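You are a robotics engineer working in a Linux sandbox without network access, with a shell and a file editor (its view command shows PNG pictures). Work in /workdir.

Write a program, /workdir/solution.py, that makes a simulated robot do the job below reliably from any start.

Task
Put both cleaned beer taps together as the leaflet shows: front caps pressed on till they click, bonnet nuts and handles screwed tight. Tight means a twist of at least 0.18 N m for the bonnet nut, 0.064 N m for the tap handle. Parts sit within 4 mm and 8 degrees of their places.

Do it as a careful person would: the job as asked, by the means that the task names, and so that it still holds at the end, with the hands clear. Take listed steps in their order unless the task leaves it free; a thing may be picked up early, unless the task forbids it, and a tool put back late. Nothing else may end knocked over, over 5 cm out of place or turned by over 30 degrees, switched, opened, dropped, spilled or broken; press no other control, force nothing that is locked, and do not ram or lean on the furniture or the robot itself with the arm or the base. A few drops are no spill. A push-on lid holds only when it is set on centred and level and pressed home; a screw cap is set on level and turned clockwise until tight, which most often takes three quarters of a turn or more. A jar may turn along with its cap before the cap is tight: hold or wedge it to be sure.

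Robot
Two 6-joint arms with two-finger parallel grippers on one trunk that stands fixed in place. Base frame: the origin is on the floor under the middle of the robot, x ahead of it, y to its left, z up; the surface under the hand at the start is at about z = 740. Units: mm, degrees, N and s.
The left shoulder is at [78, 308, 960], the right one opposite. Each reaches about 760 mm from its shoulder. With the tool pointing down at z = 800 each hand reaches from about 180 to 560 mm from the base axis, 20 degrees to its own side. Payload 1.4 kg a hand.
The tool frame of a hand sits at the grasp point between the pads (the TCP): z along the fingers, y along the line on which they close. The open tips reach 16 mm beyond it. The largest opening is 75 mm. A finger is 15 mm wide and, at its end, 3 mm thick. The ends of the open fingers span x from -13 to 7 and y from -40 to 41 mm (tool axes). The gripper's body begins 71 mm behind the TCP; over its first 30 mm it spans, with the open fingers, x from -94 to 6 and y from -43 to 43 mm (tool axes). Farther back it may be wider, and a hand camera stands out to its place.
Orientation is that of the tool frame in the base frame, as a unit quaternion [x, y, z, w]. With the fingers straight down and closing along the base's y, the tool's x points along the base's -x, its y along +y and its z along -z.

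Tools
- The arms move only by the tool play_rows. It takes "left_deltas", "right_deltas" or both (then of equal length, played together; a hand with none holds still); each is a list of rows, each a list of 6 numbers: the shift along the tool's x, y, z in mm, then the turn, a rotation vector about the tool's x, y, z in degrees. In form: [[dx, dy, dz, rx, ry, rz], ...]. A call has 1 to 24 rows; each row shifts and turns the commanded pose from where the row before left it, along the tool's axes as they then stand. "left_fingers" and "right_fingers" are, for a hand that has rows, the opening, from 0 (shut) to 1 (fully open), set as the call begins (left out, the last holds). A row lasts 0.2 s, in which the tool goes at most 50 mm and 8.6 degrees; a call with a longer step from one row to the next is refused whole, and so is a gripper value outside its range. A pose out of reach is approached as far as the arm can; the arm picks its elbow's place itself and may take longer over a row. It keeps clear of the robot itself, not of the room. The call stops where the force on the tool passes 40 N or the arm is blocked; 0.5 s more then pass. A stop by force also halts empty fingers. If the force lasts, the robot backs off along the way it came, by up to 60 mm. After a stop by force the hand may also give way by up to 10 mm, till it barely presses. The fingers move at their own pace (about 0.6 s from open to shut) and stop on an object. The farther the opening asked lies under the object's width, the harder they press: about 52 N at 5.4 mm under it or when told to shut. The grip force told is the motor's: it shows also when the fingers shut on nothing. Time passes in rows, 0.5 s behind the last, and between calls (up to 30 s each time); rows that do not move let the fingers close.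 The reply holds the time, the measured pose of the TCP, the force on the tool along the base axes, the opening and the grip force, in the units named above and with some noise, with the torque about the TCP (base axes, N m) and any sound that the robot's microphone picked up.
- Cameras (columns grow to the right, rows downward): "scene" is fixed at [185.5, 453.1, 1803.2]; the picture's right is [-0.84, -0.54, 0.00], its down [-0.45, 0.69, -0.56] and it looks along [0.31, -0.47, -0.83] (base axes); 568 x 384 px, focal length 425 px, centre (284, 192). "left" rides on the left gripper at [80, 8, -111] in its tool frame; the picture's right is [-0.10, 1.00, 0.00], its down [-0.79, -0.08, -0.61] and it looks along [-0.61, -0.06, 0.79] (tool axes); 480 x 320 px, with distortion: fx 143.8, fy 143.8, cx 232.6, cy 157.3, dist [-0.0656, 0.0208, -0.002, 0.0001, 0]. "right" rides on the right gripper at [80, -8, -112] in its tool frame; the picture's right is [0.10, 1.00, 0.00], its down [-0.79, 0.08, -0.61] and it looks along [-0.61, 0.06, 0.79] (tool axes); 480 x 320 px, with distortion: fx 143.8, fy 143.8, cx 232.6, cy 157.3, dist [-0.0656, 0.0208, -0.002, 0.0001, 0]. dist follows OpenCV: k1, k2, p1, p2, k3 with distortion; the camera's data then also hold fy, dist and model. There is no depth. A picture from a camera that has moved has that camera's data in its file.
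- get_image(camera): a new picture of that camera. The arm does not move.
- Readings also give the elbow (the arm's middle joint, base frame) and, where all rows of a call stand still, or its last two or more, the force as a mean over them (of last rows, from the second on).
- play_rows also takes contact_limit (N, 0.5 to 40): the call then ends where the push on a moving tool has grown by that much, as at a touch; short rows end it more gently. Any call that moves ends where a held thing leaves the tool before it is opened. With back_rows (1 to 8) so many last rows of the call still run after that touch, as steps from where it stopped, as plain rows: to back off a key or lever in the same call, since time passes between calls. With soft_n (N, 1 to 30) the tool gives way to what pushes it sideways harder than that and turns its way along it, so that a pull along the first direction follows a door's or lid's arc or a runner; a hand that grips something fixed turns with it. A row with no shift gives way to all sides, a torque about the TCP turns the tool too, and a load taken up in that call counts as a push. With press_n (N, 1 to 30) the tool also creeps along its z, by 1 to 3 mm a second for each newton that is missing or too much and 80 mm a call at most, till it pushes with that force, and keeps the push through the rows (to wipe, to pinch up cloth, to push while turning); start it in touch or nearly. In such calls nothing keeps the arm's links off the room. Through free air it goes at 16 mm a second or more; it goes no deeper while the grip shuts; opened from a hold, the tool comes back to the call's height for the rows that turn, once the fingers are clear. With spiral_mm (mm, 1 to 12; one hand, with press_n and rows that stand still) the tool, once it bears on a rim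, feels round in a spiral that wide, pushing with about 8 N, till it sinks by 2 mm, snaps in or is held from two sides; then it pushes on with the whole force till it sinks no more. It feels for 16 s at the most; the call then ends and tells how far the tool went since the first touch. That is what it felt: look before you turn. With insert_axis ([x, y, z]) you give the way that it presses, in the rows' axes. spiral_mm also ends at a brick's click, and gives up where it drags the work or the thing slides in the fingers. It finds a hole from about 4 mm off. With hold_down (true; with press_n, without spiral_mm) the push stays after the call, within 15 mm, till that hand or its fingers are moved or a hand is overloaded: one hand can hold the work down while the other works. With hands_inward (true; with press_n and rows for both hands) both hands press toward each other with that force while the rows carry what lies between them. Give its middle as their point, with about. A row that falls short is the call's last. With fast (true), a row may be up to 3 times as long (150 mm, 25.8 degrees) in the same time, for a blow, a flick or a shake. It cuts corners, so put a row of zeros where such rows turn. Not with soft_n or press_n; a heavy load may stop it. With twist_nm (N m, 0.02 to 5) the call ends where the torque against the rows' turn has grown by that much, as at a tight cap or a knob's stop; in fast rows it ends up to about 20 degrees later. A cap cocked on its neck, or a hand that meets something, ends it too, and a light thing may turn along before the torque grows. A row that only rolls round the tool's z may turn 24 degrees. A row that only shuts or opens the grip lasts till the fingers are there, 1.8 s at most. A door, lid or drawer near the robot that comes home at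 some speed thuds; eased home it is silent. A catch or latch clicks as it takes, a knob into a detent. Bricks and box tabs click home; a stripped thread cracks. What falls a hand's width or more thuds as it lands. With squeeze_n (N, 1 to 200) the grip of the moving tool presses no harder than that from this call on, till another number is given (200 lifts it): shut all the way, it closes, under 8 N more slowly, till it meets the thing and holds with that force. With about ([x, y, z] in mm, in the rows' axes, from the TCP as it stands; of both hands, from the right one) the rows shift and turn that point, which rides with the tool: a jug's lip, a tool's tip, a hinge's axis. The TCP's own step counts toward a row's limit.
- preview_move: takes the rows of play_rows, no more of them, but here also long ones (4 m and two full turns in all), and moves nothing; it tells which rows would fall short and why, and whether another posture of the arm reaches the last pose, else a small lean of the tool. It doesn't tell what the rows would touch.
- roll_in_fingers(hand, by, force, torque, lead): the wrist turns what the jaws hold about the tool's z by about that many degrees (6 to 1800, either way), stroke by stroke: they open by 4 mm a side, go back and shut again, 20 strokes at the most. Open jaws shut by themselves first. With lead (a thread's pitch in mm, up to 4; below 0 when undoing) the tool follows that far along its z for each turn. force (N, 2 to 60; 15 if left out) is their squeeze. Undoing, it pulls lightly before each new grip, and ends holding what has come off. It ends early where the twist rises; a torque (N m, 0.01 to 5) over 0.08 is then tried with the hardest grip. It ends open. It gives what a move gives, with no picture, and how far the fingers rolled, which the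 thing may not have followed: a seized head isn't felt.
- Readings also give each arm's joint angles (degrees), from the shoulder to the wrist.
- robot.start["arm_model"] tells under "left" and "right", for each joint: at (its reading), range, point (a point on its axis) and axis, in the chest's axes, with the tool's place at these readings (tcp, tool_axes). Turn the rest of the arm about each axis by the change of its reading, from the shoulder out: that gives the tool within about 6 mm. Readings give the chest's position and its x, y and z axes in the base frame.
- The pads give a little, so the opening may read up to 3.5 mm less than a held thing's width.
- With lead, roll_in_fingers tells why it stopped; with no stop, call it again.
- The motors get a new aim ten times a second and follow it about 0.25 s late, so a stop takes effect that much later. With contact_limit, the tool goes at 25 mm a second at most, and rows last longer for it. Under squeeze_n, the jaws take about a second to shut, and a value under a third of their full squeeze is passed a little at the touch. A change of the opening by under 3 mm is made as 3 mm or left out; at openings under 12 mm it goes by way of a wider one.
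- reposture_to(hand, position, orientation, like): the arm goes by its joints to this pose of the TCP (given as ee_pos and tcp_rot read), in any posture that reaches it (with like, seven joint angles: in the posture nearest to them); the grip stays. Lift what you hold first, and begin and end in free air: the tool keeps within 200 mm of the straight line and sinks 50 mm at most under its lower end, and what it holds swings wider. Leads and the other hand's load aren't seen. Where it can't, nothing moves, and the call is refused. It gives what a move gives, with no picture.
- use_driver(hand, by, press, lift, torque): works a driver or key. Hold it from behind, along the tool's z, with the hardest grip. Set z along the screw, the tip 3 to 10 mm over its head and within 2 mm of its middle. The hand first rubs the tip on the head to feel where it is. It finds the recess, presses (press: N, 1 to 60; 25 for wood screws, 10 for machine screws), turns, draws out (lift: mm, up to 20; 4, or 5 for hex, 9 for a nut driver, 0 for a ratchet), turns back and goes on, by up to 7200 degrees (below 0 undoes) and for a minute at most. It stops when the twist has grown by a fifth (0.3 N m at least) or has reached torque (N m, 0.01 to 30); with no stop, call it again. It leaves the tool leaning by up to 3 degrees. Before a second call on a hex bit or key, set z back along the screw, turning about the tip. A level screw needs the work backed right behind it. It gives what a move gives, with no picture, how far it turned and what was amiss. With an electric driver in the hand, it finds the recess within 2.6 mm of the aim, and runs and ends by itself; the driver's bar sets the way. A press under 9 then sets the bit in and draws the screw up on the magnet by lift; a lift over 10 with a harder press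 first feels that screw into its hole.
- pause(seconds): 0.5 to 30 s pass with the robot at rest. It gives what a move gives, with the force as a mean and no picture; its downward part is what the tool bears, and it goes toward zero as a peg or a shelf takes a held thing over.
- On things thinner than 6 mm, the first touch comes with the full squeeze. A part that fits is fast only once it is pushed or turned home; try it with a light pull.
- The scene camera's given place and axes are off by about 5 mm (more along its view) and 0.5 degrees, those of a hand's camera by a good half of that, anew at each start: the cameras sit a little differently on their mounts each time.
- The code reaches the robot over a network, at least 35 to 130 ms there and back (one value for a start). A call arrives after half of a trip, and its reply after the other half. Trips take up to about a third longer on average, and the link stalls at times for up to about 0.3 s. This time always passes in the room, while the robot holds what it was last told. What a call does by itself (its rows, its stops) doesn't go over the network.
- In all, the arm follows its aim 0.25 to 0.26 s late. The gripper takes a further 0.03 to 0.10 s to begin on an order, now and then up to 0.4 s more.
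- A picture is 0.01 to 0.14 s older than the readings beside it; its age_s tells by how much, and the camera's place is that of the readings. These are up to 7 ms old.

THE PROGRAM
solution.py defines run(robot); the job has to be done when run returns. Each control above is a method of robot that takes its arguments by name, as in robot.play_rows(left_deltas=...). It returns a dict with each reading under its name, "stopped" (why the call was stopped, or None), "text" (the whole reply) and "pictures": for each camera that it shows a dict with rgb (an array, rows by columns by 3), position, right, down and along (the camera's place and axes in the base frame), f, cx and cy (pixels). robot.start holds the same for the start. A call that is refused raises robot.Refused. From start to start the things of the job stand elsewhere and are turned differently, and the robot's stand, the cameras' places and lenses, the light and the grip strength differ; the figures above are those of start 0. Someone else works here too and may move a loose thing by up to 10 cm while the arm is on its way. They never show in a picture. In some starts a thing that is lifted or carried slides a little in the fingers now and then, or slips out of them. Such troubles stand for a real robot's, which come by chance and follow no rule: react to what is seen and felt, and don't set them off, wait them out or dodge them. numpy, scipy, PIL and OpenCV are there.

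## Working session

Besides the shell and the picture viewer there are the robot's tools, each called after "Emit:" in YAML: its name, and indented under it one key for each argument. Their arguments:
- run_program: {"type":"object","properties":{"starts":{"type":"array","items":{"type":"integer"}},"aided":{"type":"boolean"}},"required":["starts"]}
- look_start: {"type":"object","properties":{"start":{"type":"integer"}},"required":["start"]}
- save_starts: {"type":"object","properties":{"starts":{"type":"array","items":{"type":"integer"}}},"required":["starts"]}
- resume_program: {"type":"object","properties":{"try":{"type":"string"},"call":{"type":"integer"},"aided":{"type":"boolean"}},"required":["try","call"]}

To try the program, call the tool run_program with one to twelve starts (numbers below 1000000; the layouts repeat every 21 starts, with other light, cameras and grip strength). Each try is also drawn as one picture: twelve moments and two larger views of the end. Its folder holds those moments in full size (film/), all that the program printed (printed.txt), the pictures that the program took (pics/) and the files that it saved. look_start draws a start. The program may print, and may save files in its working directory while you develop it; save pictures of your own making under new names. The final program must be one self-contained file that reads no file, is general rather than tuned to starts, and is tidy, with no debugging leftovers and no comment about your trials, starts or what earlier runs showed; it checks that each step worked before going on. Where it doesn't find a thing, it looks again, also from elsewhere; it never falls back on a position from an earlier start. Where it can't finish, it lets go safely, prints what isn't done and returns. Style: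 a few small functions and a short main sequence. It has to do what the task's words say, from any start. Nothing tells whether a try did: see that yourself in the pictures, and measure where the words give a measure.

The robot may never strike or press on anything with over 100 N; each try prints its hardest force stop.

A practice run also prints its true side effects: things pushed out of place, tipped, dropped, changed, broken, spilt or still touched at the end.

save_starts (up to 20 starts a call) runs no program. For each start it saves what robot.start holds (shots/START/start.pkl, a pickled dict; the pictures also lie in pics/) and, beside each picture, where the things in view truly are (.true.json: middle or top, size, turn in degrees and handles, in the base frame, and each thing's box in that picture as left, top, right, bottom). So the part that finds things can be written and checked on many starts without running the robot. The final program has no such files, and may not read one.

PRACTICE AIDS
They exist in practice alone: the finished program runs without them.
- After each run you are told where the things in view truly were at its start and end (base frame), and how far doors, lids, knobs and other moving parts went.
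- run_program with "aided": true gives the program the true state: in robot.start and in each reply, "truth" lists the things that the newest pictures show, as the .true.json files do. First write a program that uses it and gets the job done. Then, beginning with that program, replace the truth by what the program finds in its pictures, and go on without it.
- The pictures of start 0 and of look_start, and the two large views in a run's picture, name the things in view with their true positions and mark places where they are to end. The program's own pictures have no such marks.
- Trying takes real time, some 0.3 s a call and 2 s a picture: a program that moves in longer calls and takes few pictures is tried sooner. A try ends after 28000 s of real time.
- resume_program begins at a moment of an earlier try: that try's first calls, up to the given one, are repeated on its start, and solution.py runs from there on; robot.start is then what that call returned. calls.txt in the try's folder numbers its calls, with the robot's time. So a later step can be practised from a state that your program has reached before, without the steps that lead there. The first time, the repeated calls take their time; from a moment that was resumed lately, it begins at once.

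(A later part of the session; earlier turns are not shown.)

```bash
cd /workdir; cat src/job.py
```

```text
# ---------------------------------------------------------------- the job

SEARCH = [(0, 0), (-1.5, 0), (1.5, 0), (0, 1), (0, -1), (-3, 0), (3, 0)]
FINGER_TIP = vec(-3.5, 0, 16)
THREADS = {NUT: (133, 4.4), HANDLE: (184, 5)}  # height at which it is turned, and how far it goes down


def grasp(arm, width, squeeze=200):
    arm.fingers(0, squeeze)
    if arm.width < 3 or abs(arm.width - width) > 4:
        raise Trouble("the fingers missed the part")


def let_go(arm):
    arm.rest()
    arm.fingers(arm.width + PLAY + 1)
    if arm.held:
        arm.held.pose = arm.pose @ arm.held.in_hand
        arm.held.in_hand = arm.held = None
    arm.note_exit(-arm.pose[:3, 2], 40)
    arm.withdraw()


def pick(bench, part, plan):
    """Comes down on the part in stages, finding it anew at each, and takes it."""
    arm, grip, kind, pictures = plan.arm, plan.grip, part.kind, []
    part.sure, part.misses = False, part.misses + 1
    if arm is None:
        raise Trouble(f"no way to take the {kind.name}")
    part.pose = plan.pose
    arm.withdraw()
    arm.fingers(grip.hold.width + grip.hold.play)
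    bench.travel(arm, shifted(part.pose @ grip.tool, grip.away) @ BACK)
    arm.note_exit(unit(grip.away - arm.pose[:3, 2] * 30), 0)
    stages = [(distance, (2, 2, 4)) for distance in np.arange(norm(grip.away) - 5, 20, -35)]
    for distance, tolerance in stages + [(4, (1.5, 1.5, 3)), (0, (1.2, 1.2, .8))]:
        pictures.append(bench.look(arm, part))
        found = track(pictures, kind, plan.pose, np.eye(3) * 1.5, 1.5)
        last = track(pictures[-1:], kind, found.pose, np.eye(3) * .5, .5)
        if last.seen > 25 and last.support < (.25 if kind is PISTON else .41) - .05 * part.misses or abs(found.step[2]) > 3 + part.misses:
            raise Trouble(f"the {kind.name} is not where it was")
        part.pose = found.pose
        goal = shifted(part.pose @ grip.tool, unit(grip.away) * distance)
        if distance:
            arm.line(goal, 14)
        arm.settle(goal, tolerance, lean=2 if distance else 1.2)
    grasp(arm, grip.hold.width)
    bench.look(arm, part)
    off = step_to(inv(grip.tool), inv(arm.pose) @ part.pose)
    part.in_hand = part.gripped = nudged(inv(grip.tool), off * (1, 0, 1, 0, 1, 0))  # the pads put the rest right
    part.misses, arm.held = 0, part
    arm.note_exit(unit(grip.away + Z * 6), norm(grip.away))
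    arm.withdraw()


def placing_held(bench, arm, target):
    return placing(bench, arm, arm.held, inv(arm.held.in_hand), arm.width - 3, target)


def put_down(bench, arm, spots):
    """Lays the held part on the best of the spots."""
    part, spot = arm.held, min(spots, key=lambda spot: spot[0] + placing_held(bench, arm, spot[1])[0])[1]
    cost, pose = placing_held(bench, arm, spot)
    if cost == np.inf:
        raise Trouble(f"no place for the {part.kind.name}")
    bench.travel(arm, RAISE @ pose @ inv(part.in_hand))
    arm.note_exit(Z, 0)
    for height in (6, -1.5):
        bench.watch(arm)
        arm.line(frame(Z * height) @ pose @ inv(part.in_hand), 6)
    let_go(arm)
    part.pose = spot.pose


def lay_aside(bench, arm, side):
    put_down(bench, arm, free_spots(bench, arm.held, side))


def take_stock(bench):
    """Looks the bench over, more than once if parts are missing."""
    for _ in range(3):
        bench.survey()
        for part in [part for part in bench.parts if part.support < .42]:
            bench.inspect(part)
        if len(bench.parts) == len(STOCK):
            return


def make_room(bench):
    """Moves the parts that the built taps would hem in."""
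    for arm in bench.arms.values():
        if arm.held:
            lay_aside(bench, arm, arm.side)
    if bench.stale:
        take_stock(bench)
    for part in cramped(bench):
        bench.inspect(part)
        if not part.sure:
            raise Trouble(f"the {part.kind.name} is not where it seemed to be")
        plan = best_plan(bench, part, part.pose, free_spots(bench, part, LEFT))
        pick(bench, part, plan)
        lay_aside(bench, plan.arm, LEFT)


def fetch(bench, seat):
    """Gets a part for the seat into a hand, by way of the table if it lies badly; gives the arm."""
    for _ in range(5):
        arm = next((arm for arm in bench.arms.values() if arm.held), None)
        if arm is None:
            part = bench.choose(seat.kind, seat.side)
            plan = plan_fetch(bench, part, seat)
            pick(bench, part, plan)
            if plan.target is not seat:
                lay_aside(bench, plan.arm, seat.side)
                continue
            arm = plan.arm
        if arm.held.kind is seat.kind and not arm.held.misses and placing_held(bench, arm, seat)[0] < np.inf:
            return arm
        lay_aside(bench, arm, seat.side)
    raise Trouble(f"no good grip on the {seat.kind.name}")


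def aim(bench, arm, goal, tip):
    """Steers the held part by sight until its tip is where it is in the goal pose."""
    part, tolerance = arm.held, .7 + .7 * abs(goal[:3, 2])
    for _ in range(3):
        bench.watch(arm)
        error = abs(step_to(goal @ frame(tip), part.pose @ frame(tip)))
        if (error < np.r_[tolerance * 1.3, 2.5, 2.5, 2.5]).all():
            return
        if error[:3].max() > 3.5:
            arm.line(goal @ inv(part.in_hand), 4)
        arm.settle(goal @ inv(part.in_hand), tolerance, apply(part.in_hand, tip), 2)


def reached(arm, seat, depth):
    """Whether the held part's leading end is this deep in the seat's mouth."""
    end = local(seat.mouth, apply(arm.pose @ arm.held.in_hand, -Z * seat.face))
    return -end[2] > depth and norm(end[:2]) < 4.5


def feel_for_slot(bench, arm, seat, mouth):
    """Turns the lever to and fro on the piston until its flat foot sinks into the slot; gives the mouth, turned with it."""
    mouths, hand = mouth @ [spin(Z * angle) for angle in np.r_[15:90:15, 90:-91:-15]], seat.offer(inv(arm.held.in_hand), 7)
    for turned in mouths[awkward(bench, arm, mouths @ hand, arm.width, arm.held) < 40]:
        if reached(arm, seat, 4):
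            break
        bench.look(arm)
        arm.line(turned @ hand, 14)
        mouth = turned
    return mouth


def insert(bench, arm, seat):
    """Feels the held part into its mouth and brings it to its depth; tells whether it went."""
    part, lever, rows = arm.held, seat.kind is LEVER, np.arange(1, 46)
    mouth, entry = placing_held(bench, arm, seat)[1], 7 if lever else min(seat.depth + 4, 13)

    def hand(*key):
        return mouth @ seat.offer(inv(part.in_hand), *key)

    for n, (aside, across) in enumerate(SEARCH[:2] if lever else SEARCH):
        leaning = seat.aside + aside, across, seat.lean
        bench.travel(arm, hand(-seat.lift, *leaning))
        bench.watch(arm)
        arm.rest()
        arm.note_exit(mouth[:3, 2], 0)
        arm.line(hand(-6, *leaning), 8)
        aim(bench, arm, hand(-3.5, *leaning) @ part.in_hand, -Z * seat.face)
        keys = [(-3.5, *leaning), (0, *leaning), (7, aside, across, seat.lean), (entry, 0, 0, 0)]
        keys = between(keys, np.interp(rows, (0, 5, 31, 45), range(4)))
        keys[:, 2] += seat.sway * (-1) ** n * np.interp(rows, (3, 27, 39), (.4, 1, 0)) * np.sin(rows * np.pi / 6)
        arm.follow([hand(*key) for key in keys])
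        if lever:
            mouth = feel_for_slot(bench, arm, seat, mouth)
        if reached(arm, seat, 3) and seat.depth > 7:
            arm.line(hand(seat.depth + 4 * (seat.kind is not PISTON)), 4)
        if reached(arm, seat, max(seat.depth - 4, 4.2 - n / 4)):
            return True
    return False


def press_cap(arm):
    """Presses harder and harder until the cap clicks and stays on; the soft wrist passes on a hard push only along the hand."""
    q, tip, along = arm.q, arm.held.in_hand[:3, 3], arm.pose[:3, 2]
    arm.snapped, force = False, np.zeros(3)
    for push in range(3, 32, 4):
        last, force = force, 11 * X + push * along
        arm.play([q + arm.bearing(q, f, tip) for f in between([last, force], (.3, .7, 1, 1, 1))])
        if arm.snapped:
            arm.play([q + arm.bearing(q, f, tip) for f in np.linspace(force, 0, 6)])
            arm.rest()
            arm.fingers(CAP.width + 4)
            if arm.snapped:
                return
            grasp(arm, CAP.width)
    raise Trouble("the front cap does not click")


def check(bench, arm, part, pose):
    """Makes sure by a picture, and by more from elsewhere if in doubt, that the part sits in this pose."""
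    part.pose, part.fitted, pictures = pose, False, []
    for view in [None] + NEAR_VIEWS:
        if view is None or bench.glance(arm, part.place, 130 + part.kind.half, *view):
            pictures.append(bench.look(arm, part))
            match = Match(pictures, part.kind.shape, pose, np.diag(np.r_[.5 + 3.5 * abs(pose[:3, 2] * Z), 1, 1, .01]))
            if match.support > .25 and (-2.8 if part.kind in BADGES else -9) < match.step[2] < 2.8:
                part.fitted = True
                return
    if match.support > .25:
        part.pose, part.sure = match.pose, match.step[2] > 0
    elif part in bench.parts:
        bench.forget(part)
    raise Trouble(f"the {part.kind.name} does not sit at its place")


def put_on(bench, seat):
    arm = fetch(bench, seat)
    part = seat.part = arm.held
    part.misses += 1  # so that a failure is followed by a new grip
    if not insert(bench, arm, seat):
        raise Trouble(f"the {part.kind.name} does not go on")
    if seat.kind is CAP:
        press_cap(arm)
    let_go(arm)
    if seat.kind is not PISTON:
        check(bench, arm, part, seat.pose())


def push_home(bench, seat):
    """Pushes the piston to its stop with the shut fingers."""
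    def finger(x):
        return tool((x, seat.side * TAP_Y, BORE_Z - 10), 0, 40) @ frame(-FINGER_TIP)

    arm = min(bench.arms.values(), key=lambda arm: awkward(bench, arm, np.array([finger(-85), finger(-42)]), 0, seat.part).sum())
    bench.travel(arm, finger(-88))
    bench.look(arm)
    arm.fingers(0)
    arm.note_exit(-X, 0)
    arm.settle(finger(-75), (3, 1, 2))
    for x in (-50, -22):
        bench.look(arm)
        arm.line(finger(x), 4)
    end = apply(arm.pose, FINGER_TIP)[0]
    arm.withdraw()
    if abs(end + 39) > 3.5:
        raise Trouble("the piston is not at its stop")
    seat.part.pose, seat.part.fitted = seat.pose(27), True


def screw(bench, seat):
    """Turns the part stroke by stroke until the twist stays well above that of free turning."""
    part, (height, drop) = seat.part, THREADS[seat.kind]
    arm, poses = plan_strokes(bench, part, vec(*seat.mouth[:2, 3], height))
    arm.fingers(part.kind.width + WIDE)
    bench.travel(arm, poses[0] @ BACK)
    bench.look(arm)
    arm.note_exit(-arm.pose[:3, 2], 0)
    arm.line(poses[0], 12)
    bench.look(arm)
    pieces, twists, high = np.split(poses[1:], len(poses) // 3), [], 0
    for n in range(100):
        if n % len(pieces) == 0:
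            if n:
                arm.fingers(part.kind.width + WIDE)
                arm.follow(poses[::-1])
            arm.settle(poses[0], 2, lean=3)
            arm.rest()
            grasp(arm, part.kind.width, 28)
        arm.follow(pieces[n % len(pieces)], relax=False)
        twists.append(arm.reply[arm.name + "_wrist_torque"][2])
        free = np.median(twists[n % len(pieces):-1:len(pieces)] or [.2])
        high = (high + 1) * (twists[-1] > min(free + .2, .4))
        if high == 2:
            let_go(arm)
            return check(bench, arm, part, seat.pose(drop))
    raise Trouble(f"the {part.kind.name} does not get tight")


def clear_hand(bench, arm):
    if arm.held:
        lay_aside(bench, arm, arm.side)
    bench.route(arm, arm.aside)


def recover(bench):
    """Gets the hands out of tight places after a trouble, and gives up a part that has slipped out."""
    for arm in bench.arms.values():
        arm.rest()
        if arm.held:
            arm.fingers(0)
        if arm.held and arm.width < 3:
            bench.forget(arm.held)
            arm.held, bench.stale = None, True
        if arm.exit and not arm.held:
            arm.fingers(arm.width + PLAY)
        arm.withdraw()


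def attempt(bench, action, *target):
    """Tries a step several times; tells whether it worked."""
    for _ in range(9):
        try:
            action(bench, *target)
            return True
        except Trouble as trouble:
            print("Trouble:", trouble)
            with contextlib.suppress(Trouble):
                recover(bench)
    return False


def leaflet():
    """The steps in their order: the left tap, the right tap, the badges."""
    tap = [(PISTON, push_home), (CAP,), (LEVER,), (WASHER,), (NUT, screw), (COLLAR,), (HANDLE, screw)]
    parts = [(Seat(kind, side), after) for side in (LEFT, RIGHT) for kind, *after in tap] + [(Seat(BEER, LEFT), []), (Seat(WATER, RIGHT), [])]
    return [(action, seat) for seat, after in parts for action in (put_on, *after)]


def run(robot):
    bench, steps = Bench(robot), leaflet()
    attempt(bench, make_room)
    while steps and attempt(bench, *steps[0]):
        steps.pop(0)
    if steps:
        print("Not done:", ", ".join(dict.fromkeys(seat.name for _, seat in steps)))
    for arm in sorted(bench.arms.values(), key=lambda arm: not arm.held):
        attempt(bench, clear_hand, arm)
```

```bash
cd /workdir; cat src/bench.py src/plan.py
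```

```text
# ---------------------------------------------------------------- what stands where, and ways past it

PLAY, WIDE = 11, 14  # by how much the jaws open wider than a part, to take it and to swing round it
VIEWS = np.array([(yaw, pitch) for yaw in range(-90, 91, 10) for pitch in range(-10, 71, 10)])
SURVEY = [(-170, 420, 260, 0, 10), (40, 420, 260, 0, 20), (-70, 300, 210, 0, 20), (60, 200, 260, 0, 20),
          (110, 110, 290, -45, 50), (-150, 110, 260, 0, 10)]  # x and y of the point, distance, yaw and pitch
NEAR_VIEWS = [(-35, 45, .27), (0, 20, 0), (35, 45, .27)]


class Bench:
    """The two arms and the parts that are known."""

    def __init__(self, robot):
        station = find_station(Picture(robot.start["pictures"]["scene"]))
        self.arms = {side: Arm(robot, side, station) for side in (LEFT, RIGHT)}
        self.parts = [Part(kind, pose) for kind, pose in HOLDERS]
        self.walls, self.surveys, self.stale, self.doubted = np.maximum(150 - GRID[..., 0], 0), 0, True, []
        for arm in self.arms.values():
            arm.reposture(arm.model.solve(arm.home))

    def gaps(self, poses, balls, but=None, most=24):
        """The gap between each ball and anything else, for each pose of the balls' frame."""
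        points = (balls[..., :3] @ poses[:, :3, :3].transpose(0, 2, 1) + poses[:, None, :3, 3]).reshape(-1, 3)
        reach = most + balls[..., 3].max(initial=0)
        i, j = np.int32((points - GRID[0, 0])[:, :2] / CELL).clip(0, np.subtract(self.walls.shape, 1)).T
        gaps = np.min([points[:, 2], STATION.gaps(points, reach), np.maximum(self.walls[i, j], points[:, 2] - 270)], 0)
        for part in self.parts:
            if part.in_hand is None and part is not but:
                gaps = np.minimum(gaps, part.kind.shape.gaps(local(part.pose, points), reach))
        return (gaps.reshape(-1, balls.shape[-2]) - balls[..., 3]).clip(None, most)

    def clearance(self, arm, poses):
        """How far the hand is from everything, also with empty jaws half shut."""
        widths = [arm.width] + [arm.width / 3] * (arm.width > 65 and not arm.held)
        return np.min([self.gaps(poses, arm.balls(poses, width, arm.held)).min(1) for width in widths], 0)

    def route(self, arm, goal):
        """Goes to the goal by the shortest way that keeps well clear."""
        arm.withdraw()
        start = arm.pose

        def stops(pose, q):
            poses = np.array([shifted(pose, vec(-back, 0, up)) for back in (0, 50, 110) for up in (0, 40, 90, 160)][1:])
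            poses = np.vstack([poses, [pose @ frame(-Z * 50)]])
            return [(pose, q)] + [(T, arm.model.solve(T)) for T in poses[arm.model.rough(poses)[1] > 2]]

        leaving, coming = stops(start, arm.q), stops(goal, arm.model.solve(goal))
        ends, best = self.clearance(arm, np.array([start, goal])), (-np.inf,)
        ways = [tuple(zip(leaving[0], a, b, coming[0])) for a in leaving for b in coming]
        for way, keys in sorted(ways, key=lambda way: norm(np.diff(np.array(way[0])[:, :3, 3], axis=0)).sum()):
            poses = np.array([arm.model.tool(q) for q in between(keys, pace(way, 18))])
            gaps, away = self.clearance(arm, poses), cdist(poses[:, :3, 3], [start[:3, 3], goal[:3, 3]])
            spare = (gaps - np.minimum((ends - 1.5 + away / 8).min(1), 20)).min()
            if spare > 0:
                return arm.run(between(keys, pace(way, 40)))
            if spare > best[0] and gaps.min() > min(*ends, 4) - 2:
                best = spare, way, keys
        if len(best) == 1:
            raise Trouble("no clear way")
        arm.run(between(best[2], pace(best[1], 15)))

    def travel(self, arm, goal):
        """Takes one arm to the goal; the other stands aside first."""
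        other = self.arms[-arm.side]
        if norm((other.pose - other.aside)[:3, 3]) > 60:
            self.route(other, other.aside)
        self.route(arm, goal)

    def look(self, arm, *at):
        """A picture in which all but the given parts count as screens."""
        if arm.held:
            arm.held.pose = arm.pose @ arm.held.in_hand
        picture = arm.picture([(part.kind.shape, part.pose, 1.5) for part in self.parts])
        picture.screens += [(STATION, np.eye(4), -1)] + [(part.kind.shape, part.pose, 0) for part in self.parts if part not in at]
        return picture

    def glance(self, arm, point, distance, yaw, pitch, slant=.14):
        """Turns the hand's camera on the point, from as near to this yaw and pitch as it can; tells whether it could."""
        poses = np.array([tool((0, 0, 0), *view) for view in VIEWS])
        poses[:, :3, 3] = point - poses[:, :3, :3] @ (arm.model.mount()[:3, 3] + distance * unit(vec(-slant, 0, 1)))
        margin = arm.model.rough(poses)[1]
        heading = np.degrees(np.arctan2(*(point - apply(arm.model.base, arm.chain.points[0]))[1::-1]))
        cost = norm((VIEWS - (heading + yaw, pitch)) * (.6, 1)) + 60 / margin.clip(1)
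        hidden = STATION.hides(point + Z * 8, (poses @ arm.model.mount())[:, :3, 3], -1) & (0 < point[2] < 40)
        usable = (margin > 2) & (self.clearance(arm, poses) > 16) & ~hidden
        for pose in poses[usable][np.argsort(cost[usable])[:3]]:
            with contextlib.suppress(Trouble):
                self.travel(arm, pose)
                return True
        return False

    def survey(self):
        """Looks over the bench with both hands for the loose parts, from other places each time."""
        loose, pictures = [part for part in self.parts if not part.fitted], []
        for side, arm in self.arms.items():
            self.travel(arm, arm.home)
            arm.fingers(75)
            pictures.append(self.look(arm, *loose))
            for x, y, distance, yaw, pitch in SURVEY:
                dx, dy, swing = RANDOM.normal(size=3) * 20 * min(self.surveys, 2)
                if self.glance(arm, vec(x + dx, side * y + dy, 0), distance, side * yaw + swing, pitch):
                    pictures.append(self.look(arm, *loose))
        pictures = [picture for picture in pictures if picture.placed]
        if len(pictures) < 4:
            raise Trouble("the station is not in sight")
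        self.walls, self.parts = find_parts(pictures, [part for part in self.parts if part.fitted], self.doubted)
        self.surveys, self.stale = self.surveys + 1, False

    def forget(self, part):
        """Gives up a part that is not where it was; if it was clearly there, the bench has changed."""
        self.parts.remove(part)
        self.stale |= part.support > .4

    def inspect(self, part):
        """Makes sure of a lying part's kind and pose from near by."""
        arm = min(self.arms.values(), key=lambda arm: norm(part.place - apply(arm.model.base, arm.chain.points[0])))
        if arm.width < 70:
            arm.withdraw()
            arm.fingers(75)
        pictures = [self.look(arm, part) for view in NEAR_VIEWS
                    if any(self.glance(arm, part.place, far + part.kind.half, *view) for far in (120, 170, 220, 280))]
        found = identify(pictures, part.kind, part.pose) if pictures or part.misses else part
        if found.support < .36 or any(found.overlaps(other) for other in self.parts if other.sure and other is not part):
            self.doubted.append(part)
            return self.forget(part)
        part.kind, part.pose, part.support, part.sure = found.kind, found.pose, found.support, True

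    def choose(self, kind, side):
        """A loose part of this kind, best one from this side."""
        for _ in range(8):
            likely = [part for part in self.parts if not part.fitted and part.kind in ((kind,) if part.sure else kind.like)]
            if self.stale or not likely:
                self.survey()
                continue
            part = min(likely, key=lambda part: (part.kind is not kind, 200 * part.misses - side * part.place[1]))
            if not part.sure:
                self.inspect(part)
            if part.sure and part.kind is kind:
                return part
        raise Trouble(f"no {kind.name} found")

    def watch(self, arm):
        """Finds how the held part sits in the fingers, also if it has slid."""
        part = arm.held
        picture, pose = self.look(arm, part), arm.pose @ part.gripped
        firm, slid = (track([picture], part.kind, pose, arm.pose[:3, :3] * (give, .5, give), .7, apply(arm.pose, PAD)) for give in (.7, 4))
        if slid.support > .4 and slid.score > firm.score + 7:
            firm, part.gripped = slid, inv(arm.pose) @ slid.pose
        part.pose = firm.pose if firm.support > .25 else pose
        part.in_hand = inv(arm.pose) @ part.pose
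        return firm


# ---------------------------------------------------------------- planning grips

SPINS = np.array([spin(Z * angle) for angle in range(0, 360, 10)])
LEANS = np.array([tool((0, 0, 0), 0, angle) for angle in range(-180, 180, 5)])
SIDES, SQUARE = SPINS[::18], SPINS[::9]
ENDS = spin(X * 90) @ SIDES
RIM = np.array([spin(X * angle) @ side for angle in range(-70, 71, 10) for side in SIDES])
ASKEW = np.array([spin(Z * angle) @ spin(X * tilt) for angle in range(0, 360, 5) for tilt in range(-21, 22, 7)])
SKEW = np.array([turned @ spin(X * tilt) for turned in SPINS for tilt in (-55, -35, 35, 55)])
SPOTS = np.array([(x, y, 0) for y in (0, 60, -60, 120, -120) for x in (-160, -205)], float)
RAISE, BACK = frame(Z * 30), frame(-Z * 30)

# A way to hold a part: how the jaws may lie on it, where along its z, how far apart, how much higher at the most,
# at what further cost, and by how much wider they open.
Hold = collections.namedtuple("Hold", "turns along width highest cost play", defaults=(5, 0, PLAY))
MAKESHIFT = 25  # the cost of a hold that only serves to get a part out of a corner
Grip = collections.namedtuple("Grip", "cost tool hold away")  # the tool's pose in the part's frame; the way in and out
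Plan = collections.namedtuple("Plan", "cost arm pose grip target")
HOLDS = {PISTON: [Hold(SQUARE, 10, 11, 8), Hold(SIDES, 25, 7, 7, 6), Hold(SQUARE, -15, 11, 8, 12), Hold(ENDS, 0, 68, 9, 20, 7)],
         LEVER: [Hold(SPINS, 22, 8, 7), Hold(SPINS, 8, 8, 7, 8), Hold(SPINS, -11, 16, 6, 16), Hold(SKEW, -11, 16, 6, MAKESHIFT)],
         HANDLE: [Hold(SPINS, along, width, 5, cost) for along, width, cost in ((-20, 20, 0), (-33, 18, 3), (0, 22, 3), (25, 25, 12))],
         **{badge: [Hold(RIM, DISC[2], badge.width, 9)] for badge in BADGES},
         CAP: [Hold(SPINS, 5, CAP.width, 9)],
         NUT: [Hold(SPINS, 2, NUT.width)],
         **{ring: [Hold(SPINS, 3, ring.width), Hold(ENDS, 0, 12, 13, 10), Hold(ASKEW, 3, ring.width, 6, MAKESHIFT, 6)] for ring in RINGS}}


def finger_tips(opening):
    return np.array([(x, y * opening / 2 + thick, 16, 0) for x in (7, -3.5) for y in (1, -1) for thick in (0, y * 3)])


class Seat:
    """Where a part goes on. Its leading end (face from its middle) comes from lift above the mouth,
    meets the rim leaning and a little aside, sways across it, and straightens as it goes depth in."""

    def __init__(self, kind, side):
        y = side * TAP_Y
        spigot, stem = frame((SPIGOT_X, y, BORE_Z)) @ AHEAD, frame((.5, y, 164))
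        self.mouth, self.face, self.lift, self.lean, self.aside, self.sway, self.depth = {
            PISTON: (spigot, 26, 22, 10, -3.7, 5, 24),
            CAP: (spigot, 10, 22, -4, -1, 0, 6),
            LEVER: (frame((0, y, 105)), 34, 36, 0, 0, 0, 9),
            WASHER: (stem, 6, 20, -8, -2.5, 0, 39),
            NUT: (stem, -7, 40, -8, -2.5, 0, 23.6),
            COLLAR: (stem, 6, 20, -8, -2.5, 0, 24),
            HANDLE: (stem, 47, 20, -8, -2.5, 0, 6),
            **dict.fromkeys(BADGES, (frame((SLOT_X, side * SLOT_Y, BAR_TOP)), 35.5, 22, 8, -2.2, 0, 16))}[kind]
        self.kind, self.side, self.part = kind, side, None
        self.name = f"{'left' if side == LEFT else 'right'} {kind.name}"

    def pose(self, deeper=0):
        return self.mouth @ frame(Z * (self.face - self.depth - deeper))

    def offer(self, grip, depth, aside=0, across=0, lean=0):
        """The tool's pose in the mouth's frame; aside is the way in which the hand slides off when it is blocked."""
        slide = unit(grip[:3, 2] * (1, 1, 0))
        axis = np.cross(Z, slide)
        return frame(slide * aside + axis * across - Z * depth, turn(axis * lean)) @ frame(Z * self.face) @ grip

    def ways(self, grip):
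        """For each way to turn the part about its axis: the mouth's pose, and poses that the tool has to pass."""
        mouths = self.mouth @ (SIDES if self.kind in KEYED else SPINS)
        keys = [self.offer(grip, depth, self.aside, 0, self.lean) for depth in (-self.lift, 0)] + [self.offer(grip, self.depth)]
        return mouths, mouths[:, None] @ keys


class Spot:
    """A pose in which a part can lie on the table; it may be let go short of that by a tilt about the jaws' line."""

    def __init__(self, kind, pose, tilt=0):
        self.kind, self.pose, self.tilt = kind, pose, tilt

    def ways(self, grip):
        poses = self.pose @ (SPINS if self.kind.round else SIDES) @ spin(grip[:3, 1] * self.tilt)
        tips = apply(grip, finger_tips(self.kind.width + PLAY)[:, :3])
        poses[:, 2, 3] = -np.minimum((poses[:, 2, :3] @ self.kind.corners.T).min(1), (poses[:, 2, :3] @ tips.T).min(1) - 2)
        poses = poses[poses[:, 2, 3] < self.pose[2, 3] + 10]
        return poses, np.stack([RAISE @ poses @ grip, poses @ grip], 1)


def awkward(bench, arm, poses, opening, part):
    """How awkward each tool pose is for the arm; endless where it is out of reach or touches something but the part."""
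    q, margin = arm.model.rough(poses)
    balls, room = arm.balls(poses[margin > 1], opening), np.zeros(margin.shape)
    room[margin > 1] = (bench.gaps(poses[margin > 1], balls, part, 16) / (1 + .06 * norm(balls[..., :3] - PAD))).min(1)
    pitch, roll = np.degrees(np.arccos(-poses[..., 2, 2].clip(-1, 1))), np.degrees(np.arcsin(poses[..., 2, 1].clip(-1, 1)))
    cost = (15 / margin.clip(1) + 1.5 / room.clip(.01) + ((pitch - 45) / 20) ** 2 + (roll / 20) ** 2
            + ((q[..., 4] - 90) / 60) ** 2 + (q[..., 5] / 90) ** 2)
    return np.where(room > .05, cost, np.inf)


def grips(bench, arm, part, pose, hold):
    """The ways to take the part in this pose with this hold, the best first; after a miss, others get their turn."""
    poses, opening = pose @ frame(Z * hold.along) @ hold.turns[:, None] @ LEANS @ frame(-PAD), hold.width + hold.play
    poses = poses[poses[..., 2, 2] < -.3]
    poses, least = poses[arm.model.rough(poses)[1] > 1], (hold.play - 5) / (4 + part.misses)
    rise = sum(bench.gaps(shifted(poses, Z * up), finger_tips(opening), part, 2).min(1) < least for up in range(hold.highest + 1))
    poses, rise = shifted(poses, Z * rise[:, None])[rise <= hold.highest], rise[rise <= hold.highest]
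    cost = awkward(bench, arm, poses, opening, part) * .6 + rise / 3 + hold.cost + RANDOM.uniform(0, 3 * part.misses, len(poses))
    poses, cost, ways, found = poses[cost < 100], cost[cost < 100], [], {}
    exits = [(Z, 30, 0), (-poses[:, :3, 2], 30, 3), (unit(Z + Y * arm.side), 135, 9)]
    for away, length, further in exits[:1] if part.in_holder or part.place[2] > 90 else exits:
        way = [shifted(poses, away * distance) for distance in range(length, 0, -35)]
        costs = cost + awkward(bench, arm, np.array(way + [way[0] @ BACK]), opening, part).mean(0) * .4 + further
        ways += [Grip(c, inv(pose) @ T, hold, (out - T)[:3, 3]) for c, T, out in zip(costs, poses, way[0]) if c < 100]
    for grip in sorted(ways, key=lambda grip: grip.cost):
        look = grip.tool[:3, :3] if part.kind in KEYED and part.in_holder else grip.tool[2, :3]
        found.setdefault(tuple(look.round(1).flat), grip)
    return list(found.values())[:60]


def placing(bench, arm, part, grip, width, target):
    """The cost of the best way to bring the part to a seat or spot with this grip, and the target's pose for it."""
    poses, keys = target.ways(grip)
    cost = awkward(bench, arm, keys, width + 8, part).mean(1)
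    return (cost.min(), poses[cost.argmin()]) if len(cost) else (np.inf, None)


def best_plan(bench, part, pose, targets):
    """The best plan to bring the part from this pose to one of the targets, each given with a further cost."""
    best = Plan(np.inf, None, None, None, None)
    alike = [pose, pose @ spin(X * 180)][:1 + (part.kind in RINGS)]
    holds = [hold for hold in HOLDS[part.kind] if hold.cost < MAKESHIFT or isinstance(targets[0][1], Spot)]
    for hold, arm, pose in itertools.product(holds, bench.arms.values(), alike):
        for grip, (further, target) in itertools.product(grips(bench, arm, part, pose, hold) if hold.cost < best.cost else [], targets):
            if grip.cost + further + 1 < best.cost:
                cost = grip.cost + further + placing(bench, arm, part, grip.tool, hold.width, target)[0]
                best = min(best, Plan(cost, arm, pose, grip, target), key=lambda plan: plan.cost)
    return best


def free_spots(bench, part, side):
    """Spots on the free table, each with the cost of going on from there to the part's seat on this side."""
    kind, seat, spots = part.kind, Seat(part.kind, side), []
    room = cdist(SPOTS, [other.place for other in bench.parts if other is not part] + [Z * 999]).min(1).clip(0, 110)
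    for place, rest in itertools.product(SPOTS[np.argsort(-room, kind="stable")[[0, 2]]], rests(kind, 45)):
        pose = resting(kind, rest, place)
        far = 60 + 10 * rest[0, 2] + 30 * max(-rest[2, 2], 0)
        cost = 6 + min(best_plan(bench, Part(kind, pose), pose, [(0, seat)]).cost, far) + 4 * (abs(rest[2, 2]) < .2)
        spots += [(cost + abs(tilt) / 4, Spot(kind, pose, tilt)) for tilt in (0, -22, 22)]
    return sorted(spots, key=lambda spot: spot[0])


def plan_fetch(bench, part, seat):
    """The plan to take the part straight to its seat, or else to a spot from which that is easier."""
    direct = best_plan(bench, part, part.pose, [(0, seat)])
    if direct.cost < 22:
        return direct
    return min(direct, best_plan(bench, part, part.pose, free_spots(bench, part, seat.side)), key=lambda plan: plan.cost)


def cramped(bench):
    """The lying parts that are hard to take, or will be once the taps are built."""
    built = copy.copy(bench)
    built.parts = bench.parts + [Part(kind, Seat(kind, side).pose()) for kind in (CAP, NUT, HANDLE) for side in (LEFT, RIGHT)]

    def cost(bench, part):
        return min([grip.cost for arm in bench.arms.values() for grip in grips(bench, arm, part, part.pose, HOLDS[part.kind][0])] + [99])

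    return [part for part in bench.parts if part.kind in RINGS + CUPS and cost(built, part) > min(cost(bench, part) + 8, 16)]


def plan_strokes(bench, part, point):
    """The arm and the tool poses, 7.5 degrees apart, of the best stroke to turn the part clockwise."""
    best = (np.inf, None, None)
    for arm, pitch in itertools.product(bench.arms.values(), (35, 45, 55)):
        poses = np.array([tool(point, yaw, pitch) @ frame(-PAD) for yaw in np.arange(105, -106, -7.5)])
        cost = np.maximum(*(awkward(bench, arm, poses @ back, part.kind.width + WIDE, part) for back in (np.eye(4), BACK)))
        for count in (13, 10, 7):
            for i in range(len(poses) - count + 1):
                best = min(best, (cost[i:i + count].max() + 80 / count, arm, poses[i:i + count]), key=lambda plan: plan[0])
    if best[1] is None:
        raise Trouble("no room to turn it")
    return best[1:]
```

```bash
cd /workdir; cat src/move.py; cat src/aid.py | head -130; cat src/e17.py
```

```text
class Arm:
    """Moves one arm to true poses in the station's frame, in spite of the friction in its soft joints."""

    SAG = vec(0, .15, .35, -.15, 0, 0)
    KNEE = vec(.13, .1, .16, .2, .08, .14)
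    GAIN = vec(.92, .95, .98, .86, .73, .89)
    SCATTER = vec(.07, .13, .17, .12, .07, .07)
    STIFFNESS = np.radians(vec(80, 80, 80, 10, 10, 10))

    def __init__(self, robot, side, station):
        self.robot, self.side, self.name = robot, side, "left" if side == LEFT else "right"
        self.chain = Chain(robot.start, self.name)
        self.read(robot.start)
        self.command, self.calls, self.held, self.exit, self.snapped = None, 0, None, None, False
        self.home, self.aside = tool((-230, side * 400, 220), 0, 30), tool((-280, side * 510, 250), side * 30, 25)
        picture = Picture(robot.start["pictures"][self.name])
        self.model = Calibration(self.chain, station, inv(self.chain.pose(self.q)) @ picture.pose)
        self.model.learn(picture, gripper_edges(side), self.model.mount)

    def read(self, reply):
        told = frame(reply[self.name + "_ee_pos"], Rotation.from_quat(reply[self.name + "_tcp_rot"]).as_matrix())
        q = np.array(reply[self.name + "_joint angles"])[JOINTS]
        J = self.chain.jacobian(q)
        self.q = q + np.linalg.solve(J.T @ J + np.eye(6), J.T @ step_to(self.chain.pose(q), told))
        self.reply, self.width = reply, reply[self.name + "_gripper_width"]

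    @property
    def pose(self):
        return self.model.tool(self.q)

    def balls(self, poses, opening, load=None):
        """For each tool pose, balls that cover the hand, its load, and the motor that swings round at the wrist."""
        balls, roll = hand_balls(self.side, round(opening)), np.radians(self.model.rough(poses)[0][:, 5])
        if load:
            balls = np.vstack([balls, np.c_[apply(load.in_hand, load.kind.balls[:, :3]), load.kind.balls[:, 3]]])
        motor = vec(-44, 0, -166, 35) - 65 * np.c_[np.cos(roll), self.side * np.sin(roll)] @ np.eye(2, 4)
        return np.hstack([np.tile(balls, (len(poses), 1, 1)), motor[:, None]])

    def picture(self, screens):
        """A new picture, placed by the station's edges in it; the calibration learns from it."""
        picture, model = Picture(self.robot.get_image(camera=self.name)["pictures"][self.name]), self.model
        model.travel(self.q)
        picture.screens = screens + [(gripper(round(self.width)), self.pose, 2)]
        picture.placed = model.learn(picture, STATION, lambda x: model.tool(self.q, x) @ model.mount(x), searches=4)
        picture.pose = self.pose @ model.mount()
        picture.screens = [(gripper(round(self.width)), self.pose, 1)]
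        return picture

    def friction(self, q):
        """How far each joint's aim has to lead before the joint moves."""
        _, points, axes = self.chain.links(q)
        out = (points[2:4] - points[1]) @ np.cross(axes[1], Z)
        return vec(.42, np.clip(.51 + .00176 * out.sum(), .6, 1.8), .98, .98, .75, .78)

    def call(self, control, **arguments):
        try:
            self.read(getattr(self.robot, control)(**arguments))
        except self.robot.Refused as refusal:
            raise Trouble(refusal)
        snap, pop = map(self.reply["text"].rfind, ("snap", "pop"))
        self.snapped = self.snapped if snap == pop else snap > pop
        return self.reply["stopped"]

    def reposture(self, q):
        """Goes by the joints; after this the commanded pose is known exactly."""
        T = self.chain.pose(np.clip(q - self.SAG, *self.chain.limits))
        self.call("reposture_to", hand=self.name, position=T[:3, 3].tolist(), like=np.insert(q, 2, 0).tolist(),
                  orientation=Rotation.from_matrix(T[:3, :3]).as_quat().tolist())
        self.command, self.calls = T, 0

    def rest(self):
        """Takes all strain off the joints."""
        self.reposture(self.q)

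    def rows(self, rows, **options):
        stopped = self.call("play_rows", **{self.name + "_deltas": rows}, **options)
        self.calls += 1
        if stopped:
            self.rest()
            raise Trouble(stopped)

    def play(self, aims):
        rows = []
        for q in aims:
            step = step_to(self.command, self.chain.pose(np.clip(q - self.SAG, *self.chain.limits)))
            n = int(max(norm(step[:3]) / 48, norm(step[3:]) / 8.4)) + 1
            for _ in range(n):
                rows.append((step.reshape(2, 3) / n @ self.command[:3, :3]).ravel().tolist())
                self.command = nudged(self.command, step / n)
        for i in range(0, len(rows), 24):
            self.rows(rows[i:i + 24])

    def fingers(self, opening, squeeze=200):
        self.rows([[0] * 6], squeeze_n=squeeze, **{self.name + "_fingers": min(opening / 75, 1)})

    def run(self, path, relax=True):
        """One set of joint angles for each row; every joint's aim leads by its friction."""
        if relax and self.calls > 12:
            self.rest()
        lead, aims = np.zeros(6), []
        for a, b in zip([self.q, *path], path):
            lead = np.clip(lead + (b - a) / .15, -1, 1)
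            aims.append(b + lead * self.friction(b))
        self.play(aims + [aims[-1]] + [path[-1]] * relax)

    def follow(self, poses, relax=True, within=2):
        self.run([self.model.solve(T, within) for T in poses], relax)

    def line(self, goal, speed, within=2):
        start = self.pose
        self.follow([nudged(start, step_to(start, goal) * t) for t in pace([start, goal], speed)], within=within)

    def note_exit(self, direction, distance):
        """Notes how the hand is to leave the tight place it is in or goes into."""
        self.exit = direction, direction @ self.pose[:3, 3] + distance

    def withdraw(self):
        if self.exit:
            (direction, level), self.exit = self.exit, None
            self.line(shifted(self.pose, direction * max(level - direction @ self.pose[:3, 3], 0)), 12, within=99)

    def bearing(self, q, force, at):
        """How far each joint's aim has to lead for the tool's point `at` to press with this force."""
        return np.degrees(force @ self.chain.jacobian(q, at)[:3]) / 1000 / self.STIFFNESS

    def pulse(self, dq, extra=0):
        """A small step of some joints while the others stick."""
        beyond = self.KNEE * np.log(np.expm1(np.clip(abs(dq) / self.GAIN / self.KNEE, .01, 200)))
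        aim = self.q + np.sign(dq) * (self.friction(self.q) + beyond + extra)
        self.play([aim, aim, self.q + dq * .8])

    def best_step(self, error, tolerance, at):
        """Joint step with the least expected error; joints that would only add scatter stay still."""
        J = np.array([step_to(self.pose @ frame(at), self.model.tool(self.q + .1 * e) @ frame(at)) * 10 for e in np.eye(6)]).T
        A, b = J / tolerance[:, None], error / tolerance
        gain = (A ** 2).sum(0)
        best = (b @ b, np.zeros(6))
        for used in map(np.array, list(itertools.product((False, True), repeat=6))[1:]):
            dq, B = np.zeros(6), A[:, used]
            dq[used] = np.linalg.solve(B.T @ B + np.diag(.04 * gain[used]), B.T @ b)
            cost = ((b - A @ dq) ** 2).sum() + gain[used] @ (self.SCATTER ** 2 + .04 * dq ** 2)[used]
            best = min(best, (cost, dq), key=lambda c: c[0])
        return best[1]

    def settle(self, goal, tolerance, at=PAD, lean=1.2):
        """Pulses until the tool's point `at` is within the tolerance along each axis."""
        tolerance, extra = np.r_[np.broadcast_to(tolerance, 3), [lean] * 3], np.zeros((2, 6))
        for _ in range(8):
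            error = step_to(self.pose @ frame(at), goal @ frame(at))
            dq = self.best_step(error, tolerance, at) * (abs(error) > tolerance).any()
            if not dq.any():
                return
            before, way = self.q, (dq > 0).astype(int)
            self.pulse(dq, extra[way, range(6)])
            extra[way, range(6)] += np.clip(.6 * (dq - self.q + before) * np.sign(dq), -.3, .3)
            extra = extra.clip(-.9, .9)




# ================================================================ dev only
import pickle, time, traceback, zlib, base64
KINDS = {'valve piston': PISTON, 'front cap': CAP, 'ball lever': LEVER, 'ball washer': WASHER, 'bonnet nut': NUT, 'brass collar': COLLAR, 'tap handle': HANDLE, 'beer badge': BEER, 'water badge': WATER}
BYNAME = {k.name: k for k in KINDS.values()}
class Cap(Exception): pass
class Rec:
    cap = 2600
    def __init__(s, robot):
        s._r = robot; s.start = robot.start; s.n = 0; s.Refused = robot.Refused; s.log = []; s.lines = []; s.states = {}; s.truth = robot.start.get('truth', []); s.t = 0; s.O = None
    def __getattr__(s, name):
        f = getattr(s._r, name)
        def g(**kw):
            if s.n > s.cap: raise Cap()
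            try: r = f(**kw)
            except s.Refused as e: say('REFUSED', name, e); raise
            s.n += 1; s.t = r.get('time_s', s.t); s.truth = r.get('truth', s.truth)
            s.log.append((s.n, name, kw, {k: v for k, v in r.items() if k != 'pictures'}))
            odd = [l for l in r.get('text', '').splitlines() if not l.startswith(('left', 'right', 'time_s', 'chest'))] if name != 'get_image' else []
            if odd or r.get('stopped'): say('   !', name, r.get('stopped'), *odd)
            return r
        return g
    def save(s):
        pickle.dump(dict(log=s.log, O=s.O, states=s.states, start={k: v for k, v in s.start.items() if k != 'pictures'}), open('log.pkl', 'wb'))
        open('dev.txt', 'w').write('\n'.join(s.lines) + '\n')
def fmt(v, n=1): return '[' + ' '.join(f'{x:.{n}f}' for x in np.ravel(v)) + ']'
def ang(T): return f"y{np.degrees(np.arctan2(T[1,2],T[0,2])):.0f}p{np.degrees(np.arccos(-T[2,2])):.0f}r{np.degrees(np.arcsin(T[2,1])):.0f}{'F' if T[2,0]>0 else ''}"
def say(*a): REC.lines.append(f'{REC.n} {REC.t:.0f}s ' + ' '.join(map(str, a)))
def origin(truth):
    lv = [t['centre'] for t in truth if t['name'] == 'ball lever']
    return np.array([lv[0][0] + 60, lv[0][1] - (360 if lv[0][1] > 0 else -240), 740.]) if lv else None
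def tr(P, place=None):
    place = P.place if place is None else place
    T = [t for t in REC.truth if KINDS.get(t['name']) in P.kind.like]
    if not T or REC.O is None: return '-'
    t = min(T, key=lambda t: norm(t['centre'] - REC.O - place))
    return f"T{'' if KINDS[t['name']] is P.kind else t['name']}{fmt(t['centre'] - REC.O, 0)}y{t['yaw']:.0f}t{t.get('tilt', 0):.0f}"
def wrap(owner, name, after=None, before=None):
    f = owner[name] if isinstance(owner, dict) else getattr(owner, name)
    def g(*a, **k):
        if before: before(*a, **k)
        r = f(*a, **k)
        if after: after(r, *a, **k)
        return r
    owner.__setitem__(name, g) if isinstance(owner, dict) else setattr(owner, name, g)
def state(b, steps):
    idx = lambda p: b.parts.index(p) if p in b.parts else None
    return copy.deepcopy(dict(n=REC.n, O=REC.O, left=len(steps), walls=zlib.compress(np.uint8(b.walls.clip(0, 250)).tobytes()), surveys=b.surveys, doubted=[], stale=b.stale,
        parts=[dict(vars(p), kind=p.kind.name) for p in b.parts], seat=idx(steps[0][1].part) if steps else None,
        arms={s: dict({k: v for k, v in vars(a).items() if k not in ('robot', 'reply')}, chain=vars(a.chain), model={k: v for k, v in vars(a.model).items() if k != 'chain'}, held=idx(a.held)) for s, a in b.arms.items()}))
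def revive(st, robot):
    def make(c, d, **k):
        o = c.__new__(c); o.__dict__.update(d, **k); return o
    b = make(Bench, dict(doubted=[], surveys=st['surveys'], stale=st['stale'], walls=np.float32(np.frombuffer(zlib.decompress(st['walls']), np.uint8)).reshape(GRID.shape[:2])))
    b.parts = [make(Part, d, kind=BYNAME[d['kind']]) for d in st['parts']]; b.arms = {}
    for s, d in st['arms'].items():
        chain = make(Chain, d['chain'])
        b.arms[s] = make(Arm, d, robot=robot, chain=chain, model=make(Calibration, d['model'], chain=chain), held=None if d['held'] is None else b.parts[d['held']])
    steps = leaflet()[len(leaflet()) - st['left']:]
    if st['seat'] is not None: steps[0][1].part = b.parts[st['seat']]
    return b, steps
def trace():
    G = globals()
    def pic(p, b, a, *at):
        REC.log[-1][3]['pic'] = (a.name, p.pose, a.pose, a.width, a.model.support, [(q.kind.name, q.pose, q in at) for q in b.parts])
        if a.model.support < .4: say('   unplaced', a.name, f'{a.model.support:.2f}')
    wrap(Bench, 'look', pic)
    wrap(Bench, 'survey', lambda r, b: say('survey', *[f'{p.kind.name.split()[-1]}{fmt(p.place, 0)}{p.support:.2f}' for p in b.parts if not p.fitted]))
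    wrap(Bench, 'inspect', lambda r, b, p: say('  inspect', p.kind.name, 'sure' if p.sure else 'GONE', fmt(p.place), fmt(p.pose[:3, 2], 2), f'{p.support:.2f}', tr(p)))
    wrap(G, 'plan_fetch', lambda r, b, p, s: say('  plan', f'{r.cost:.1f}', r.arm and (r.arm.name + ' ' + f'w{r.grip.hold.width} ' + ('' if norm(r.grip.away - Z * 30) < 1 else fmt(r.grip.away, 0)) + ang(r.pose @ r.grip.tool) + ('' if r.target is s else ' DETOUR ' + fmt(r.target.pose[:3, 3], 0) + fmt(r.target.pose[:3, 2])))))
    wrap(G, 'grasp', lambda r, a, k, sq=200: sq == 200 and say('  grasp', a.width, fmt(apply(a.pose, PAD))))
    wrap(G, 'put_down', lambda r, b, a, spots: say('  put down', ang(a.pose), fmt(REC.part.place, 0), fmt(REC.part.pose[:3, 2])), lambda b, a, spots: setattr(REC, 'part', a.held))
    wrap(G, 'pick', lambda r, b, p, pl: setattr(p, 'g0', p.gripped) or say('  picked', fmt(p.place), tr(p), 'Gerr', fmt(step_to(inv(pl.grip.tool), p.in_hand))))
    def watched(m, b, a):
        p = a.held; old = getattr(p, 'g0', p.gripped); p.g0 = p.gripped
        if old is not p.gripped: say('   SLID', fmt(step_to(old, p.gripped)), fmt(p.place), tr(p))
        T = [t for t in REC.truth if KINDS.get(t['name']) is p.kind]
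        if T and REC.O is not None:
            t = min(T, key=lambda t: norm(t['centre'] - REC.O - p.place)); tilt = np.degrees(np.arccos(p.pose[2, 2]))
            e, dt = (t['centre'] - REC.O - p.place) @ a.pose[:3, :3], t.get('tilt', 0) - (abs(tilt - 90) if p.kind is PISTON else tilt)
            if norm(e) > 3 or abs(dt) > 5: say('   OFF', fmt(e), f'tilt {dt:.0f}', f'{m.support:.2f}')
        REC.watch = f'{m.support:.2f}'
    wrap(Bench, 'watch', watched)
    wrap(G, 'aim', lambda r, b, a, goal, tip: say('  aim', fmt(step_to(goal @ frame(tip), a.held.pose @ frame(tip))), REC.watch, fmt(a.held.place), tr(a.held), ang(a.pose)))
    def inserted(r, b, a, s): say('  in' if r else '  NOT IN', fmt(step_to(s.pose(), a.pose @ a.held.in_hand)[:3]))
    wrap(G, 'insert', inserted)
    wrap(G, 'feel_for_slot', lambda r, b, a, s, m: say('  slot', fmt(turn_of(inv(m[:3, :3]) @ r[:3, :3])[2], 0), fmt((a.pose @ a.held.in_hand)[:3, 3]), tr(a.held)))
    wrap(Arm, 'withdraw', None, lambda a: a.held and a.exit and a.held.place[2] > 90 and say('   out from', fmt((a.pose @ a.held.in_hand)[:3, 3])))
    wrap(G, 'check', lambda r, b, a, p, T: say('  check', tr(p), REC.match))
    wrap(G, 'cramped', lambda r, b: r and say('cramped', *[p.kind.name + fmt(p.place, 0) for p in r]))
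    wrap(Match, '__init__', lambda r, m, *a, **k: setattr(REC, 'match', f'{m.support:.2f} {fmt(m.step[:3])}'))
    wrap(G, 'plan_strokes', lambda r, *a: say('  strokes', r[0].name, ang(r[1][0]), len(r[1])))
    def ran(r, a, path, relax=True):
        if not relax:
            if 'twist' not in REC.lines[-1]: say('  twist')
            REC.lines[-1] += f" {a.reply[a.name + '_wrist_torque'][2] * 100:.0f}"
    wrap(Arm, 'run', ran)
    wrap(G, 'push_home', lambda r, b, s: say('  pushed', tr(s.part)))
    wrap(G, 'recover', None, lambda b: say('TROUBLE', REC.trouble, REC.match))
    wrap(Trouble, '__init__', lambda r, t, *a: setattr(REC, 'trouble', a and a[0]))
def begin(robot):
    global REC
    REC = Rec(robot); REC.match = REC.trouble = ''; trace()
    if 'STATES' not in globals():
        REC.O = origin(REC.truth); return Bench(REC), leaflet()
    now = robot.start if 'left_ee_pos' in robot.start else robot.pause(seconds=.5)
    sts = pickle.loads(zlib.decompress(base64.b64decode(STATES)))
    key = min(sts, key=lambda k: sum(norm(d['q'] - np.array(now[d['name'] + '_joint angles'])[JOINTS]) for d in sts[k]['arms'].values()))
    st = sts[key]; REC.n, REC.O = st['n'] + (now is not robot.start), st['O']; print('from', key)
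    b, steps = revive(st, REC)
    for a in b.arms.values(): a.read(now)
    return b, steps
def run(robot):
    t = time.time()
    try:
        bench, steps = begin(robot); stop = globals().get('STOP', 99)
        if 'STATES' not in globals(): attempt(bench, make_room)
        while steps and stop:
            REC.states[len(leaflet()) - len(steps)] = state(bench, steps); say(f'#{len(leaflet()) - len(steps)}', steps[0][0].__name__, steps[0][1].name)
            if not attempt(bench, *steps[0]): print('NOT DONE', steps[0][1].name); say('NOT DONE', REC.trouble); break
            steps.pop(0); stop -= 1
        for arm in sorted(bench.arms.values(), key=lambda arm: not arm.held): attempt(bench, clear_hand, arm)
        say('END')
    except Cap: print('CAP'); say('CAP')
    except Exception: traceback.print_exc(); say(traceback.format_exc())
    REC.save(); print('real', round(time.time() - t), 'cpu', round(time.process_time()))

_put_on, _leaflet = put_on, leaflet
def leaflet():
    return [(a, s) for a, s in _leaflet() if a is not screw and s.kind not in (COLLAR, HANDLE)]
def put_on(bench, seat):
    if 'drops' not in vars(REC):
        REC.rng = g = np.random.default_rng(int(abs(REC.start['left_ee_pos'][0] * 10) + abs(REC.start['right_ee_pos'][2] * 1000)))
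        side = lambda: int(g.choice((1, -1)))
        REC.drops = [(LEVER, LEFT), (LEVER, RIGHT), (PISTON, side()), [(BEER, LEFT), (WATER, RIGHT)][g.integers(2)], ([CAP, CAP, WASHER, NUT][g.integers(4)], side())]
    if (seat.kind, seat.side) in REC.drops:
        arm = fetch(bench, seat); REC.drops.remove((seat.kind, seat.side)); part = arm.held
        T = placing_held(bench, arm, seat)[1] @ seat.offer(inv(part.in_hand), -seat.lift); u = REC.rng.uniform(-.35, .6)
        if u > 0: bench.route(arm, shifted(nudged(arm.pose, step_to(arm.pose, T) * u), vec(-30, 0, 30) * u))
        say('DROP', seat.name, fmt((arm.pose @ part.in_hand)[:3, 3]))
        arm.fingers(arm.width + 12); arm.line(shifted(arm.pose, vec(-10, 0, 30)), 20, within=99)
        raise Trouble('injected')
    _put_on(bench, seat)
```

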